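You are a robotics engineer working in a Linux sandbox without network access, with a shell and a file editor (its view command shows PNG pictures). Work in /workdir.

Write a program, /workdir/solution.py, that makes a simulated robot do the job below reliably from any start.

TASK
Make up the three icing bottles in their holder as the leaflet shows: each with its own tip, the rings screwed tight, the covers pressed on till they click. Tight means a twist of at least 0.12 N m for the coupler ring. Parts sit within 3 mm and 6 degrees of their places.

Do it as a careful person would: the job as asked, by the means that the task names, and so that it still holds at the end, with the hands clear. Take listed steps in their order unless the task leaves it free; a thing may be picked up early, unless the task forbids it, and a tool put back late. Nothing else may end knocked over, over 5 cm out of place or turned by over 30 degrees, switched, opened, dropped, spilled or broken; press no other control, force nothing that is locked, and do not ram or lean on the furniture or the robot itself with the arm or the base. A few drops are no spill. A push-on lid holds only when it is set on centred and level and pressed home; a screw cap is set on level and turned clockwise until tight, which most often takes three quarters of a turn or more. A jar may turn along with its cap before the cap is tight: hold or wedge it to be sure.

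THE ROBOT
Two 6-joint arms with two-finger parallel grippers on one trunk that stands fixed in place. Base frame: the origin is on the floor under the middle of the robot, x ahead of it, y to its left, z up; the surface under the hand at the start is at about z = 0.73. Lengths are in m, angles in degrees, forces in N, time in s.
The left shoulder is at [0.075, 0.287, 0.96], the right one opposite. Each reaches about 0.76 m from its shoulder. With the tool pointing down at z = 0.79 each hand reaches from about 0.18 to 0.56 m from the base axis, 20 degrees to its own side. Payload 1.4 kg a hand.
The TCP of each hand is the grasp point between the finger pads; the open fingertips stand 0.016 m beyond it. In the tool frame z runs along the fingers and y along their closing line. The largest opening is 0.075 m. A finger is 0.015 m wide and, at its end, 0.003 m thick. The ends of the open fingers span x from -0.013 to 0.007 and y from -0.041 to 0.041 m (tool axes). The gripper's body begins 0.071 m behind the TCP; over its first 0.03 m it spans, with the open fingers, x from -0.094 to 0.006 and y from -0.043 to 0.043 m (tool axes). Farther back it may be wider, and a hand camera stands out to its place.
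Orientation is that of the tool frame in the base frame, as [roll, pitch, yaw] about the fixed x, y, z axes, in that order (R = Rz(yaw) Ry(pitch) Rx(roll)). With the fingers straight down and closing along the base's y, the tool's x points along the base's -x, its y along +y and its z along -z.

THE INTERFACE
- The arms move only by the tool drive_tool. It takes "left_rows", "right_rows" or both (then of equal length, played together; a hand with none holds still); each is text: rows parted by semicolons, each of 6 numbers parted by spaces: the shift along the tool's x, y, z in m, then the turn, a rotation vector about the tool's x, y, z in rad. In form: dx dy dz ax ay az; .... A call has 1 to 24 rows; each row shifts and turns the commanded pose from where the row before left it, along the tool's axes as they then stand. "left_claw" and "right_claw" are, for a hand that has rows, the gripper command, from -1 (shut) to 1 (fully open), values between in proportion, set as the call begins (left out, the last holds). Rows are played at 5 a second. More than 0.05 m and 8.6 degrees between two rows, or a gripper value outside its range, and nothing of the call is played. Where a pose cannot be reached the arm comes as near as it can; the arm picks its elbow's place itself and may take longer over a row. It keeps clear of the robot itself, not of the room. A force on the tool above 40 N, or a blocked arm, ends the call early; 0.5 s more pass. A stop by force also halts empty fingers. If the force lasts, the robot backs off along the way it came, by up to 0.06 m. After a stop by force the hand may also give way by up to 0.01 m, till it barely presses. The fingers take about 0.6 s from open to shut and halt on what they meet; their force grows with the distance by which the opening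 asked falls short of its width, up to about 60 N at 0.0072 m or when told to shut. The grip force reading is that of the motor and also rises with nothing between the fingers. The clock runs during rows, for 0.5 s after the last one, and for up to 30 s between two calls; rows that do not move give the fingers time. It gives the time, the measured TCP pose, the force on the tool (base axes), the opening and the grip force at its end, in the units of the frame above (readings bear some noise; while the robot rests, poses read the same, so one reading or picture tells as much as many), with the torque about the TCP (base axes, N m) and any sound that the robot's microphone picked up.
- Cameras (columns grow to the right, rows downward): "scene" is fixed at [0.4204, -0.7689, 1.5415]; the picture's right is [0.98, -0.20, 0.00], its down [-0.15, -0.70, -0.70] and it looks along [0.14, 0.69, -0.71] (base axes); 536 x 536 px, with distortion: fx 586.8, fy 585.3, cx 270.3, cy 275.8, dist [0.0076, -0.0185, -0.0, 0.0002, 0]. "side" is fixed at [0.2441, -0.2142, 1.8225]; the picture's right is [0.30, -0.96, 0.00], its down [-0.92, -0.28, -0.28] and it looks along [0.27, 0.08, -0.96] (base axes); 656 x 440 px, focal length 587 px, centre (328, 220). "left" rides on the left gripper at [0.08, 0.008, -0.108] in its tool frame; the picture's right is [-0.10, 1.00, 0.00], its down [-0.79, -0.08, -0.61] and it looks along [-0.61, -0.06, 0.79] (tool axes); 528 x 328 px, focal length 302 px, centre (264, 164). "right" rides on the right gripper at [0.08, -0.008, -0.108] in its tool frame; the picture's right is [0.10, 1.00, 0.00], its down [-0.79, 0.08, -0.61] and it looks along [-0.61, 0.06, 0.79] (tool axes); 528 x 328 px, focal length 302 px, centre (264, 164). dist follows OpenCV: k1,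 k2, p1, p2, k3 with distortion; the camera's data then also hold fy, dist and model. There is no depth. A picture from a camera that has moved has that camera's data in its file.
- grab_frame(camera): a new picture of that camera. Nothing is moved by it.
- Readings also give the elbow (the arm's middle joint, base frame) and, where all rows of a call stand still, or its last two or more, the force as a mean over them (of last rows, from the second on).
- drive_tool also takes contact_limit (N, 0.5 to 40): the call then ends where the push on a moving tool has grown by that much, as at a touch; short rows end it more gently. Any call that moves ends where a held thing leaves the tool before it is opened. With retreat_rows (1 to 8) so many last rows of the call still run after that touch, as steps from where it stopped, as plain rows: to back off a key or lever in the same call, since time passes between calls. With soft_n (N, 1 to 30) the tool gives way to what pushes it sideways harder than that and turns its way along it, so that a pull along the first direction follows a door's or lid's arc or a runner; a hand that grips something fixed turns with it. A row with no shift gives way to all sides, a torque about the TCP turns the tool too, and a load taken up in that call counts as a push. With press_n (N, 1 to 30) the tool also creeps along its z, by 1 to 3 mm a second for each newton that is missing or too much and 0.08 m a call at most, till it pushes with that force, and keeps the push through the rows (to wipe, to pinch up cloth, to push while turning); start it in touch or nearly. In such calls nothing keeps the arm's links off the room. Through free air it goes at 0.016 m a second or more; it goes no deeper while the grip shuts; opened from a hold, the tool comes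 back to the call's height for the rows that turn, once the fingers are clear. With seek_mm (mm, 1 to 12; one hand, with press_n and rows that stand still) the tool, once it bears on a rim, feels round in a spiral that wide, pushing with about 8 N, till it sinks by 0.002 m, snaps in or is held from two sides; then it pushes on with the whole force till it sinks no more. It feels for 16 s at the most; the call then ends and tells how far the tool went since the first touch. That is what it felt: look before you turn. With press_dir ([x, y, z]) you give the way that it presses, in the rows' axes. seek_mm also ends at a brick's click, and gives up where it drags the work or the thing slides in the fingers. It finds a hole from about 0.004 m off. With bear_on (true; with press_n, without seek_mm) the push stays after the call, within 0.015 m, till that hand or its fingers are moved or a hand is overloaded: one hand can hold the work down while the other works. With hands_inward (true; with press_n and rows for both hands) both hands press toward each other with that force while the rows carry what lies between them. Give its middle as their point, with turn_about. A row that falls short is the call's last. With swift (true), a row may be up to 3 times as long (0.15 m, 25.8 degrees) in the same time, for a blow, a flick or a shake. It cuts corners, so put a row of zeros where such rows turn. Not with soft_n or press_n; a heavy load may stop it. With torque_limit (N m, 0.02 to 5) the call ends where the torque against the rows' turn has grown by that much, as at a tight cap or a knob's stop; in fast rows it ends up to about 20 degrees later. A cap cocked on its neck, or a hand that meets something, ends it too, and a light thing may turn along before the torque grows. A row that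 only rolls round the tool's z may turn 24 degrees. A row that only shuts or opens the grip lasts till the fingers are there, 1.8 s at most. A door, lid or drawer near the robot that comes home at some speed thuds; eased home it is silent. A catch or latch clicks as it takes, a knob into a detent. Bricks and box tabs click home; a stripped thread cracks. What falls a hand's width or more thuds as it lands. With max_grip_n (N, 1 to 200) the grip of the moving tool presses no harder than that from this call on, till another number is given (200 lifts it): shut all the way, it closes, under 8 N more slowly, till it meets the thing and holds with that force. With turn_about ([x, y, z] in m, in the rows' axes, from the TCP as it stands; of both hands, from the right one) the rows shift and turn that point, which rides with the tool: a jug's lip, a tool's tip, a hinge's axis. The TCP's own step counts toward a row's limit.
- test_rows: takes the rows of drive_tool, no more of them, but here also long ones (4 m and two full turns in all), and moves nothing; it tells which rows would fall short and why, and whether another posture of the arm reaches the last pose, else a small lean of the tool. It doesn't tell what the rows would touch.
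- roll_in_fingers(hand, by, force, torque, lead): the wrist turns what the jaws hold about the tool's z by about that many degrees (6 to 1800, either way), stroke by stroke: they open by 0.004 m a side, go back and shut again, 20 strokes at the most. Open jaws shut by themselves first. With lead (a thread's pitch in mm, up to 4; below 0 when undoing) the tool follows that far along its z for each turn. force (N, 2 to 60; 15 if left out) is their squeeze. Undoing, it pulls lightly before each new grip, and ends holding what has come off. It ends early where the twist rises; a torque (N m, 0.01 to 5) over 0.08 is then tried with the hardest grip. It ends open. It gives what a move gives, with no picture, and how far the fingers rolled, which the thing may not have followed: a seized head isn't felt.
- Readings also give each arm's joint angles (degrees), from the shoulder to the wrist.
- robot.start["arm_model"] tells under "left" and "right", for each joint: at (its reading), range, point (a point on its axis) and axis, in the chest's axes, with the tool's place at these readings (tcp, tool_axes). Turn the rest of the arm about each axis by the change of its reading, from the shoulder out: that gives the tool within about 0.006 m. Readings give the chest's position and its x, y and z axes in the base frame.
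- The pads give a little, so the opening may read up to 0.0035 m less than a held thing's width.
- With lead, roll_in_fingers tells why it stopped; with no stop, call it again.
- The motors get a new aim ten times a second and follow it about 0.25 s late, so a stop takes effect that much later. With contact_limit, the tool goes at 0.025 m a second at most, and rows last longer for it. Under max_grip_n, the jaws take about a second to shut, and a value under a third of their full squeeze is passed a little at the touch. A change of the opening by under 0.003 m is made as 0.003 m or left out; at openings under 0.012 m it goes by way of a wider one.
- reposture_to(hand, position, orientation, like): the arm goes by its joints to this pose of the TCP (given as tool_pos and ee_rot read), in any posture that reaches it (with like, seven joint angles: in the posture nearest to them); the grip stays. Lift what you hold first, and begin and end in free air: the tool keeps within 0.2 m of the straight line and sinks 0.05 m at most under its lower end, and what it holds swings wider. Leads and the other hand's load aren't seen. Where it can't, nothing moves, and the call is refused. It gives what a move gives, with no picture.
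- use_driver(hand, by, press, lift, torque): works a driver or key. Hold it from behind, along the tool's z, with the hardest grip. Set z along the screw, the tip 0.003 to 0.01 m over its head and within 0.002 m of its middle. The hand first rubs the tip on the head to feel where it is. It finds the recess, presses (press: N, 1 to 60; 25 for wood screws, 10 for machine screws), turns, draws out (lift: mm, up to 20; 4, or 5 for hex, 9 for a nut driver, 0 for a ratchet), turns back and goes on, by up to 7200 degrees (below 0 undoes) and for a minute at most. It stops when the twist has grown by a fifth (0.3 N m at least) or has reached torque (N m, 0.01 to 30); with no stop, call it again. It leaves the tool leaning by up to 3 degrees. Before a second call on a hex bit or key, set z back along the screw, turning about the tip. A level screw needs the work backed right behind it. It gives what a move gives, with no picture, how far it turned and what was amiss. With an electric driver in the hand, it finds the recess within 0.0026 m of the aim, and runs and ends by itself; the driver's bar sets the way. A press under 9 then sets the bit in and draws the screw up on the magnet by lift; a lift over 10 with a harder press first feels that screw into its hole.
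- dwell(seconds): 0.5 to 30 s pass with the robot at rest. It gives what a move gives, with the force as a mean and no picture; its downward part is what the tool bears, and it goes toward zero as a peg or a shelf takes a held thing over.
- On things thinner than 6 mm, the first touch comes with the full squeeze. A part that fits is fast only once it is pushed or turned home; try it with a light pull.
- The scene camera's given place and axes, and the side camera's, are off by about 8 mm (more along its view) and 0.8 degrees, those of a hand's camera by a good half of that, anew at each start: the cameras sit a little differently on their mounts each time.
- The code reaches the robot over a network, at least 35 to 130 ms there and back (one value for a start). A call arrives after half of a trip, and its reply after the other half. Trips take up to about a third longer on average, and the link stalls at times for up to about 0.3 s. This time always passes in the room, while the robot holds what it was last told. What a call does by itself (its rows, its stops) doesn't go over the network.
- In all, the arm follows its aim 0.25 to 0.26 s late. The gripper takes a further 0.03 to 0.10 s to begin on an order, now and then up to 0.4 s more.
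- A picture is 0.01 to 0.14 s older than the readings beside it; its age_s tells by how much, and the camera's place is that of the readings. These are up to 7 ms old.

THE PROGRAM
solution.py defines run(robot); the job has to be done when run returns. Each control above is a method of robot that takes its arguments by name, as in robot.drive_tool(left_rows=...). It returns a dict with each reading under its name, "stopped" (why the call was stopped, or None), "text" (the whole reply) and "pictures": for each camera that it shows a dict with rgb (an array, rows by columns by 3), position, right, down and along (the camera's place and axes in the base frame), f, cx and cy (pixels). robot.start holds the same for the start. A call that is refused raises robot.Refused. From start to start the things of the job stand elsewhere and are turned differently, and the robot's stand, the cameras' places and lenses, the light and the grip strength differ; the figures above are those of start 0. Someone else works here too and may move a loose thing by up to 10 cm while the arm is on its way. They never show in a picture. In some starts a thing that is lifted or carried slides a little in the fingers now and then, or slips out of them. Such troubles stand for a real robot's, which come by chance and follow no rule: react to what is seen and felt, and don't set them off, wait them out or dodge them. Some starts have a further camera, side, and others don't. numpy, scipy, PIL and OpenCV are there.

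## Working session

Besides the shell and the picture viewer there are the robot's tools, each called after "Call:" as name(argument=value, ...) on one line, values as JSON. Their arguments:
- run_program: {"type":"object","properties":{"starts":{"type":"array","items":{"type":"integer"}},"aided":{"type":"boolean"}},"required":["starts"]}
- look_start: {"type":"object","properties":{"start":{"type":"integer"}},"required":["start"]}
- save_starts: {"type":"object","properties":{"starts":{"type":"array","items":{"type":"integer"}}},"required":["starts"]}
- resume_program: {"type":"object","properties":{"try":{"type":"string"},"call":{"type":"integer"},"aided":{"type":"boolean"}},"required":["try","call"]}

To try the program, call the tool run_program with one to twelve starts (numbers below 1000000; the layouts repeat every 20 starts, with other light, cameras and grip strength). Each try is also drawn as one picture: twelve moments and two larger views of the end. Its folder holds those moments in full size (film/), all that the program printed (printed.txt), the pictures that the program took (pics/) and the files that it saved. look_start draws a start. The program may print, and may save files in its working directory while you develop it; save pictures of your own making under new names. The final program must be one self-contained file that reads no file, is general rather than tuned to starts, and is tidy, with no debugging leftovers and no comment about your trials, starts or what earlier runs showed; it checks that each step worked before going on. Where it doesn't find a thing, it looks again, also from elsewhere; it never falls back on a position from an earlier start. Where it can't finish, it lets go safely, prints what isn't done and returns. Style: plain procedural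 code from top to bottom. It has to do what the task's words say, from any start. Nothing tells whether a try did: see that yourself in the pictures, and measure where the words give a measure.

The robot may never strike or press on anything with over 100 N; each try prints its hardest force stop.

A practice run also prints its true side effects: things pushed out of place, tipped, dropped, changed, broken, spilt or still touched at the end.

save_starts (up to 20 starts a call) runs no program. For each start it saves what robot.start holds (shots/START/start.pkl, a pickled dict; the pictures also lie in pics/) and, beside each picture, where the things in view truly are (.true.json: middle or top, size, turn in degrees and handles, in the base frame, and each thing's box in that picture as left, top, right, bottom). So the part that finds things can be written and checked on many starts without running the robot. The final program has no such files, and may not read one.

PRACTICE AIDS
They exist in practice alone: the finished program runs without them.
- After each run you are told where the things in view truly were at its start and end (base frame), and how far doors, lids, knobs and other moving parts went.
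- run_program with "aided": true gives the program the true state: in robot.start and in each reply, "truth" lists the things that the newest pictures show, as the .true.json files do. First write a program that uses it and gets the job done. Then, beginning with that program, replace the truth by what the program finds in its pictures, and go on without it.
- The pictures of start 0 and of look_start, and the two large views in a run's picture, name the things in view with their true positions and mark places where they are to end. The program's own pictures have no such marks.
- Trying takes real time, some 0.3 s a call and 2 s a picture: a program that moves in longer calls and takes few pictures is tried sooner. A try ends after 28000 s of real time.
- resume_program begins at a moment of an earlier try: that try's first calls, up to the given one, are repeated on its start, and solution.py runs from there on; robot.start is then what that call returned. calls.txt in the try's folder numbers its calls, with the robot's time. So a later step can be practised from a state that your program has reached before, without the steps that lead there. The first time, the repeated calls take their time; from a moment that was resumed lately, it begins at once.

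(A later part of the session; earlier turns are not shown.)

```bash
cd /workdir; ls; ls runs; cat src/a_model.py; cat mk.sh
```

```text
__pycache__
mk.sh
pics
runs
shots
solution.py
src
start0
w
003_start0
004_start0
004_start1
004_start2
004_start3
004_start4
004_start5
005_start0
"""Make up three icing bottles in their holder.

The hand cameras match outlines of the known parts to the edges in their pictures. One filter
holds where every part is and how far each arm truly lies from its readings.
"""
import itertools

import cv2
import numpy as np
from scipy.spatial.transform import Rotation

HANDS = ("left", "right")
UP = np.array([0.0, 0.0, 1.0])

# ---------------------------------------------------------------- shapes (mm)

# Turned parts: (height, half flat side, radius, is a visible line), from the foot up the outside.
PROFILES = {
    "bottle": [(0, 13.7, 0, 0), (0, 13.7, 8.3, 0), (72, 13.7, 8.3, 1), (80, 13.7, 8.3, 0),
               (87.5, 0, 17.2, 0), (87.6, 0, 14.4, 0), (99.3, 0, 14.4, 0), (99.3, 0, 10.1, 0),
               (108.5, 0, 9.2, 0), (111, 0, 7.9, 0), (111, 0, 5.7, 1), (100, 0, 5.7, 0)],
    "tip": [(0, 0, 0, 0), (0, 0, 14.2, 0), (1.5, 0, 14.2, 0), (1.5, 0, 12.6, 0),
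            (10, 0, 11.7, 0), (42, 0, 3.8, 0), (42, 0, 0, 0)],
    "ring": [(0, 0, 15.5, 0), (0, 0, 18.8, 0), (13.1, 0, 18.8, 0), (16, 0, 17.2, 0),
             (16, 0, 12.8, 1), (13, 0, 12.8, 0)],
    "cover": [(0, 0, 0, 0), (0, 0, 10.1, 0), (16, 0, 10.1, 0), (20, 0, 7.5, 0), (20, 0, 0, 0)],
}
HOLDER = (42, 128, 46)  # half depth, half length, height
POCKET_PITCH, POCKET_HALF, POCKET_FLOOR = 82, 23.2, 6
DOT_RADIUS, DOT_HEIGHT = 10, 24
BOARD = (120, 370, 8)
# A finger's outline in the tool frame: (x, distance out from its pad, z).
FINGER = np.array([(-39, 0, -24.6), (-6.9, 0, 14.4), (5, 0, 16), (5.9, 2.7, 16),
                   (6, 7.6, -11.5), (6.3, 20.5, -42.9)])
# Balls that hold each kind: (height of the centre, radius).
BALLS = {"holder": (23, 137), "bottle": (55, 63), "tip": (20, 26), "ring": (8, 21),
         "cover": (10, 16), "hand": (-60, 130)}


# ---------------------------------------------------------------- poses

def pose(position=(0, 0, 0), turn=(0, 0, 0)):
    """The 4x4 pose of a position and a rotation vector or matrix."""
    out = np.eye(4)
    out[:3, :3] = turn if np.ndim(turn) == 2 else cv2.Rodrigues(np.array(turn, float))[0]
    out[:3, 3] = position
    return out


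def inverse(a):
    return pose(-a[:3, 3] @ a[:3, :3], a[:3, :3].T)


def carry(a, points):
    return np.asarray(points) @ a[:3, :3].T + a[:3, 3]


def nudged(a, twist):
    """Pose a, shifted and turned about its own origin along the base axes."""
    return pose(a[:3, 3] + twist[:3], pose(turn=twist[3:])[:3, :3] @ a[:3, :3])


def gap(a, b):
    """The twist that nudges pose a to pose b."""
    turn = Rotation.from_matrix(b[:3, :3] @ a[:3, :3].T).as_rotvec()
    return np.r_[b[:3, 3] - a[:3, 3], turn]


def raised(a, height):
    return pose(UP * height) @ a


def spun(degrees):
    return pose(turn=UP * np.radians(degrees))


def tool_at(position, yaw, tilt):
    """A tool that heads along yaw, its fingers tilted forward from straight down (degrees)."""
    down = pose(turn=(0, np.pi - np.radians(tilt), 0))
    return pose(position) @ spun(yaw) @ down


def heading(a):
    return np.degrees(np.arctan2(-a[0, 1], a[1, 1]))


def lean(a):
    return np.degrees(np.arccos(np.clip(a[2, 2], -1, 1)))


def norm(a):
    return np.linalg.norm(a, axis=-1)


# ---------------------------------------------------------------- outlines and solids

def turned_mesh(kind, sides=48):
    angle = (np.arange(sides) + 0.5) * 2 * np.pi / sides
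    circle = np.c_[np.cos(angle), np.sin(angle)]
    return np.array([np.c_[flat * np.sign(circle) + radius * circle, np.full(sides, z)]
                     for z, flat, radius, _ in PROFILES[kind]])


MESHES = {kind: turned_mesh(kind) for kind in PROFILES}


def rectangle(y, half_x, half_y, z):
    return np.array([(sx * half_x, y + sy * half_y, z)
                     for sx, sy in ((-1, -1), (1, -1), (1, 1), (-1, 1))], float)


def outline(thing, eye):
    """Both ends of the lines that a thing may show to an eye, in its own frame (mm)."""
    kind = thing["kind"]
    if kind in PROFILES:
        here = MESHES[kind]
        beside = np.roll(here, -1, 1)
        normal = np.cross(beside[1:] - here[:-1], here[1:] - beside[:-1])
        middle = (here[1:] + here[:-1] + beside[1:] + beside[:-1]) / 4
        facing = (normal * (eye - middle)).sum(2) > 0
        marked = np.array([row[3] for row in PROFILES[kind][1:-1]], bool)[:, None]
        along = facing != np.roll(facing, 1, 1)
        around = (facing[1:] != facing[:-1]) | (marked & facing[1:])
        return (np.r_[here[:-1][along], here[1:-1][around]],
                np.r_[here[1:][along], beside[1:-1][around]])
    if kind == "hand":
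        fingers = [(FINGER + (0, thing["width"] * 500, 0)) * (1, side, 1) for side in (-1, 1)]
        return np.vstack([f[:-1] for f in fingers]), np.vstack([f[1:] for f in fingers])
    if kind == "board":
        start = rectangle(0, *BOARD)
        end = np.roll(start, -1, 0)
        middle = (start + end)[:, :2] / 2
        near = (middle * (eye[:2] - middle)).sum(1) > 0
        drop = np.outer(near, UP * BOARD[2])
        return start - drop, end - drop
    loops = [rectangle(0, *HOLDER[:2], 0), rectangle(0, *HOLDER)]
    angle = np.arange(24) * np.pi / 12
    for y in (-POCKET_PITCH, 0, POCKET_PITCH):
        loops.append(rectangle(y, POCKET_HALF, POCKET_HALF, HOLDER[2]))
        loops.append(np.c_[np.full(24, -HOLDER[0] - 0.3), y + DOT_RADIUS * np.cos(angle),
                           DOT_HEIGHT + DOT_RADIUS * np.sin(angle)])
    return (np.vstack(loops + loops[:1]),
            np.vstack([np.roll(loop, -1, 0) for loop in loops] + loops[1:2]))


def least(*values):
    return np.min(np.broadcast_arrays(*values), axis=0)


def depth_inside(thing, points):
    """About how deep points of a thing's own frame lie in it; negative outside (mm)."""
    kind = thing["kind"]
    x, y, z = np.abs(points[..., 0]), np.abs(points[..., 1]), points[..., 2]
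    if kind == "hand":
        x, out = points[..., 0], y - thing["width"] * 500
        thick = np.interp(z, (-60, -43, -11.5, 16), (27, 22, 8, 3))
        finger = least(out, thick - out, 6.5 - x, 16.5 - z, z + 75, (x + 20 - 0.85 * z) * 0.76,
                       x + 90)
        rack = least(8 - x, x + 94, np.maximum(45, thing["width"] * 500 + 27) - y, -52 - z, z + 101)
        wrist = least(40 - np.hypot(x + 45, y), -100 - z, z + 250)
        stalk = least(7 - np.hypot(y, z + 108), x, 80 - x)
        camera = 24 - np.sqrt((x - 86) ** 2 + y ** 2 + (z + 116) ** 2)
        return np.max([finger, rack, wrist, stalk, camera], axis=0)
    if kind == "board":
        return least(BOARD[0] - x, BOARD[1] - y, BOARD[2] - z)
    if kind == "holder":
        pocket = np.maximum(x, np.minimum(y, np.abs(y - POCKET_PITCH))) - POCKET_HALF
        return least(HOLDER[0] - x, HOLDER[1] - y, z, HOLDER[2] - z,
                     np.maximum(pocket, POCKET_FLOOR - z))
    rows = np.array(PROFILES[kind], float)
    side = rows[1:np.argmax(rows[:, 0]) + 1]
    heights = side[:, 0] + np.arange(len(side)) * 1e-3
    flat, radius = np.interp(z, heights, side[:, 1]), np.interp(z, heights, side[:, 2])
    wall = radius - np.hypot(np.maximum(x - flat, 0), np.maximum(y - flat, 0))
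    hole = np.hypot(x, y) - rows[-1, 2] if kind == "ring" else np.inf
    return least(wall, z, heights[-1] - z, hole)
#!/bin/bash
cd /workdir/src; cat "$@" > ../solution.py; python3 -m py_compile ../solution.py
```

```bash
cd /workdir; cat src/b_filter.py
```

```text
# ---------------------------------------------------------------- the arms

JOINTS = [0, 1, 3, 4, 5, 6]  # the third entry of the readings is no joint


def arm_chain(hand, angles):
    """The tool pose at these joint angles, and its twist for a radian of each joint."""
    moved, points, axes = hand["chest"], [], []
    for point, axis, change in zip(hand["points"], hand["axes"], np.radians(angles - hand["zero"])):
        points.append(carry(moved, point))
        axes.append(moved[:3, :3] @ axis)
        turn = pose(turn=axis * change)
        turn[:3, 3] = point - turn[:3, :3] @ point
        moved = moved @ turn
    tool = moved @ hand["tool"]
    return tool, np.r_[np.cross(axes, tool[:3, 3] - np.array(points)).T, np.array(axes).T]


def solve_arm(hand, goal, angles=None):
    """Joint angles that put the tool at the goal with room to spare, or None."""
    angles = hand["zero"] if angles is None else angles
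    low, high = hand["limits"].T
    for _ in range(20):
        tool, jacobian = arm_chain(hand, angles)
        miss = gap(tool, goal)
        if norm(miss[:3]) < 3e-4 and norm(miss[3:]) < 2e-3:
            return angles
        step = np.linalg.solve(jacobian.T @ jacobian + 1e-5 * np.eye(6), jacobian.T @ miss)
        step *= min(1, 0.4 / np.abs(step).max())
        angles = np.clip(angles + np.degrees(step), low, high)
    return None


def error_terms(hand, angles):
    """How the unknowns of an arm twist its tool: joint zeros, wrist, stand and passing play."""
    tool, jacobian = arm_chain(hand, angles)
    return np.hstack([jacobian, np.kron(np.eye(2), tool[:3, :3]), np.eye(6), np.eye(6)])


# ---------------------------------------------------------------- the filter

def spread(shift, turn):
    """Variances of a pose from its spread in mm and in degrees, each one value or three."""
    return np.r_[np.ones(3) * shift / 1000, np.ones(3) * np.radians(turn)] ** 2


PLAY = spread(0.9, 0.25)
ARM_DOUBT = np.r_[np.radians([0.6, 0.7, 0.7, 1.3, 1.3, 1.3]) ** 2,
                  spread(3, (1.2, 1.2, 2.5)), spread(4, 0.5), PLAY]


def add_frame(world, variances, **frame):
    """Enter a hand, camera or thing, with its unknowns, in the filter."""
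    size = len(world["doubt"])
    frame["slots"] = np.arange(size, size + len(variances))
    world["doubt"] = np.pad(world["doubt"], (0, len(variances)))
    world["doubt"][frame["slots"], frame["slots"]] = variances
    world["frames"].append(frame)
    return frame


def attach(world, thing, parent, link, variances):
    """Say anew where a thing is on its parent (None for the base), and how surely."""
    thing.update(parent=parent, link=link, known=True)
    slots = thing["slots"]
    world["doubt"][slots] = world["doubt"][:, slots] = 0
    world["doubt"][slots, slots] = variances


def loosen(world, thing, variances):
    world["doubt"][thing["slots"], thing["slots"]] += variances


def where(frame):
    """The best guess of a frame's true pose."""
    if frame["kind"] == "hand":
        return nudged(frame["read"], frame["terms"] @ frame["errors"])
    return frame["link"] if frame["parent"] is None else where(frame["parent"]) @ frame["link"]


def sensitivity(world, frame):
    """The twist of a frame about the base origin for a unit of each unknown."""
    out = np.zeros((6, len(world["doubt"])))
    while frame is not None:
        at = where(frame)
        is_hand = frame["kind"] == "hand"
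        own = frame["terms"] if is_hand else np.kron(np.eye(2), at[:3, :3])
        out[:, frame["slots"]] = np.r_[own[:3] + np.cross(at[:3, 3], own[3:].T).T, own[3:]]
        frame = None if is_hand else frame["parent"]
    return out


def correct(world, change):
    for frame in world["frames"]:
        step = change[frame["slots"]]
        if frame["kind"] == "hand":
            frame["errors"] = frame["errors"] + step
        else:
            frame["link"] = frame["link"] @ pose(step[:3], step[3:])


def snapshot(world):
    return [dict(frame) for frame in world["frames"]], world["doubt"].copy()


def restore(world, saved):
    for frame, old in zip(world["frames"], saved[0]):
        frame.update(old)
    world["doubt"] = saved[1].copy()


def known_things(world):
    return [frame for frame in world["frames"] if frame.get("known")]


# ---------------------------------------------------------------- pictures

CHANNELS = np.float32([[0.33, 0.33, 0.33], [1, -1, 0], [0.5, 0.5, -1]]).T


def camera_pose(picture):
    axes = np.array([picture["right"], picture["down"], picture["along"]]).T
    return pose(picture["position"], Rotation.from_matrix(axes).as_matrix())


def make_view(picture, camera):
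    smooth = cv2.GaussianBlur(picture["rgb"].astype(np.float32), (0, 0), 0.6)
    return {"camera": camera, "image": smooth, "focal": picture["f"],
            "centre": np.array([picture["cx"], picture["cy"]]) - 0.5}


def project(view, eye, points):
    local = carry(inverse(eye), points)
    return local[..., :2] / np.maximum(local[..., 2:], 1e-3) * view["focal"] + view["centre"]


def in_picture(view, pixels):
    size = view["image"].shape[1::-1]
    return ((pixels > 2) & (pixels < np.subtract(size, 3))).all(-1)


def hidden(world, eye, points, own=None):
    """Which points are covered, seen from the eye, by the known things or by a hand."""
    covered = np.zeros(len(points), bool)
    length = norm(eye[:3, 3] - points)
    ray = (eye[:3, 3] - points) / length[:, None]
    for thing in known_things(world) + [world[name] for name in HANDS]:
        if thing["kind"] == "board" or (thing is own and thing["kind"] == "hand"):
            continue
        at = where(thing)
        height, radius = np.array(BALLS[thing["kind"]]) / 1000
        offset = carry(at, UP * height) - points
        nearest = (offset * ray).sum(1)
        half = np.sqrt(np.maximum(radius ** 2 - norm(offset) ** 2 + nearest ** 2, 0))
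        first, last = np.maximum(nearest - half, 0.001), np.minimum(nearest + half, length - 0.04)
        test = np.flatnonzero((first < last) & ~covered)
        steps = np.linspace(0, 1, min(60, int(radius / 0.0012))) ** 1.5
        along = first[test, None] + (last - first)[test, None] * steps
        inside = carry(inverse(at), points[test, None] + along[..., None] * ray[test, None])
        margin = 0.15 if thing is own else -0.8 if thing["kind"] == "hand" else 0
        covered[test] = depth_inside(thing, inside * 1000).max(1, initial=-9) > margin
    return covered


def outline_points(view, eye, thing, at, spacing=2.5):
    """Points and directions along a thing's outline, about evenly spaced in the picture."""
    start, end = (carry(at, ends / 1000)
                  for ends in outline(thing, carry(inverse(at), eye[:3, 3]) * 1000))
    length = norm(project(view, eye, start) - project(view, eye, end))
    length = np.minimum(length, norm(end - start) * (400 if thing["kind"] == "board" else 5000))
    total = np.r_[0, np.cumsum(length)]
    marks = np.arange(spacing / 2, total[-1], spacing)
    line = np.searchsorted(total, marks) - 1
    run = (end - start)[line]
    points = start[line] + run * ((marks - total[line]) / length[line])[:, None]
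    return points, run / norm(run)[:, None]


def visible_outline(world, view, thing):
    """The part of a thing's outline that the picture should show, in the thing's own frame."""
    eye, at = where(view["camera"]), where(thing)
    points, runs = outline_points(view, eye, thing, at)
    keep = in_picture(view, project(view, eye, points)) & (carry(inverse(eye), points)[:, 2] > 0.04)
    keep[keep] = ~hidden(world, eye, points[keep], thing)
    return carry(inverse(at), points[keep]), runs[keep] @ at[:3, :3]


def pixels_and_normals(view, eye, points, runs):
    pixels = project(view, eye, points)
    along = project(view, eye, points + runs * 1e-4) - pixels
    along /= norm(along)[..., None] + 1e-12
    return pixels, along[..., ::-1] * (-1, 1)


def nearest_edges(view, pixels, normals, reach):
    """For each pixel, how far along its normal the likeliest edge lies, and how clear it is."""
    far = np.ceil(2.5 * reach) + 1
    steps = np.arange(-far, far + 0.1, 0.5)
    colours = 0
    for aside in (-1, 0, 1):
        spots = pixels + aside * normals[:, ::-1] * (1, -1)
        spots = (spots[:, None] + steps[:, None] * normals[:, None]).astype(np.float32)
        colours = colours + cv2.remap(view["image"], spots, None, cv2.INTER_LINEAR,
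                                      borderMode=cv2.BORDER_REPLICATE) / 3
    slope = norm((colours[:, 2:] - colours[:, :-2]) @ CHANNELS)
    contrast = (slope / (colours[:, 1:-1].mean(2) + 25))[:, 1:-1] ** 2
    before, here, after = slope[:, :-2], slope[:, 1:-1], slope[:, 2:]
    clear = contrast / (contrast + 0.06 ** 2) * ((here >= after) & (here > before))
    offset = steps[2:-2] + 0.25 * np.clip(
        (before - after) / np.minimum(before - 2 * here + after, -1e-6), -1, 1)
    best = np.arange(len(pixels)), (clear * np.exp(-0.5 * (offset / reach) ** 2)).argmax(1)
    return offset[best], clear[best]


def match(world, view, things, rounds=7):
    """Update the filter so that these things' outlines lie on the picture's edges.

    Gives for each thing that is in sight the share of its outline that does.
    """
    prior, total = world["doubt"], np.zeros(len(world["doubt"]))
    reach, shares, shown, gain = {}, {}, {}, prior
    for turn in range(rounds):
        eye, eye_twist = where(view["camera"]), sensitivity(world, view["camera"])
        found = []
        for thing in things:
            name, at = thing["name"], where(thing)
            if turn % 3 == 0:
                shown[name] = visible_outline(world, view, thing)
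            if len(shown[name][0]) < 8:
                continue
            points = carry(at, shown[name][0])
            pixels, normals = pixels_and_normals(view, eye, points, shown[name][1] @ at[:3, :3].T)
            local = carry(inverse(eye), points)
            pull = normals * view["focal"] / local[:, 2:]
            pull = np.c_[pull, -(pull * local[:, :2]).sum(1) / local[:, 2]] @ eye[:3, :3].T
            rows = np.c_[pull, np.cross(points, pull)]
            twist = sensitivity(world, thing) - eye_twist
            unsure = np.sqrt(((rows @ (twist @ prior @ twist.T)) * rows).sum(1).mean())
            reach[name] = max(1, 0.7 * reach[name]) if name in reach else np.clip(unsure, 1.5, 7)
            offset, clear = nearest_edges(view, pixels, normals, reach[name])
            shares[name] = np.mean(clear * np.exp(-0.5 * offset ** 2))
            found.append((rows, twist, offset, clear, reach[name]))
        step = np.zeros_like(total)
        for _ in range(3):
            weight, push = np.zeros_like(prior), np.zeros_like(total)
            for rows, twist, offset, clear, near in found:
                miss = (offset - rows @ (twist @ step)) / near
                weighted = rows.T * clear / (1 + 2 * miss ** 2) ** 2 / (1.2 * near) ** 2
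                weight += twist.T @ (weighted @ rows) @ twist
                push += twist.T @ (weighted @ offset)
            gain = np.linalg.solve(np.eye(len(prior)) + prior @ weight, prior)
            step = gain @ (push + weight @ total) - total
        correct(world, step)
        total += step
    world["doubt"] = (gain + gain.T) / 2
    return {name: share for name, share in shares.items() if len(shown[name][0]) >= 8}


def edge_map(view, blur):
    """How strongly each pixel's edge runs, by doubled direction."""
    across, down = (cv2.Sobel(view["image"], cv2.CV_32F, *axis) / 8 @ CHANNELS
                    for axis in ((1, 0), (0, 1)))
    xx, yy, xy = (across ** 2).sum(2), (down ** 2).sum(2), (across * down).sum(2)
    scale = xx + yy + (0.05 * (view["image"].mean(2) + 25)) ** 2
    return cv2.GaussianBlur(np.dstack([xx - yy, 2 * xy]) / scale[..., None], (0, 0), blur)


def read_map(image, pixels):
    column = np.clip(np.rint(pixels[..., 0]), 0, image.shape[1] - 1).astype(int)
    row = np.clip(np.rint(pixels[..., 1]), 0, image.shape[0] - 1).astype(int)
    return image[row, column]


def edge_scores(view, edges, eye, points, runs, shifts):
    """How well an outline meets the edges for each of many shifts in space."""
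    normals = pixels_and_normals(view, eye, points, runs)[1]
    doubled = np.c_[normals[:, 0] ** 2 - normals[:, 1] ** 2, 2 * normals.prod(1)]
    pixels = project(view, eye, points + shifts[:, None])
    return ((read_map(edges, pixels) * doubled).sum(2) * in_picture(view, pixels)).mean(1)


def grid(*ranges):
    return np.array(list(itertools.product(*ranges)), float)
```

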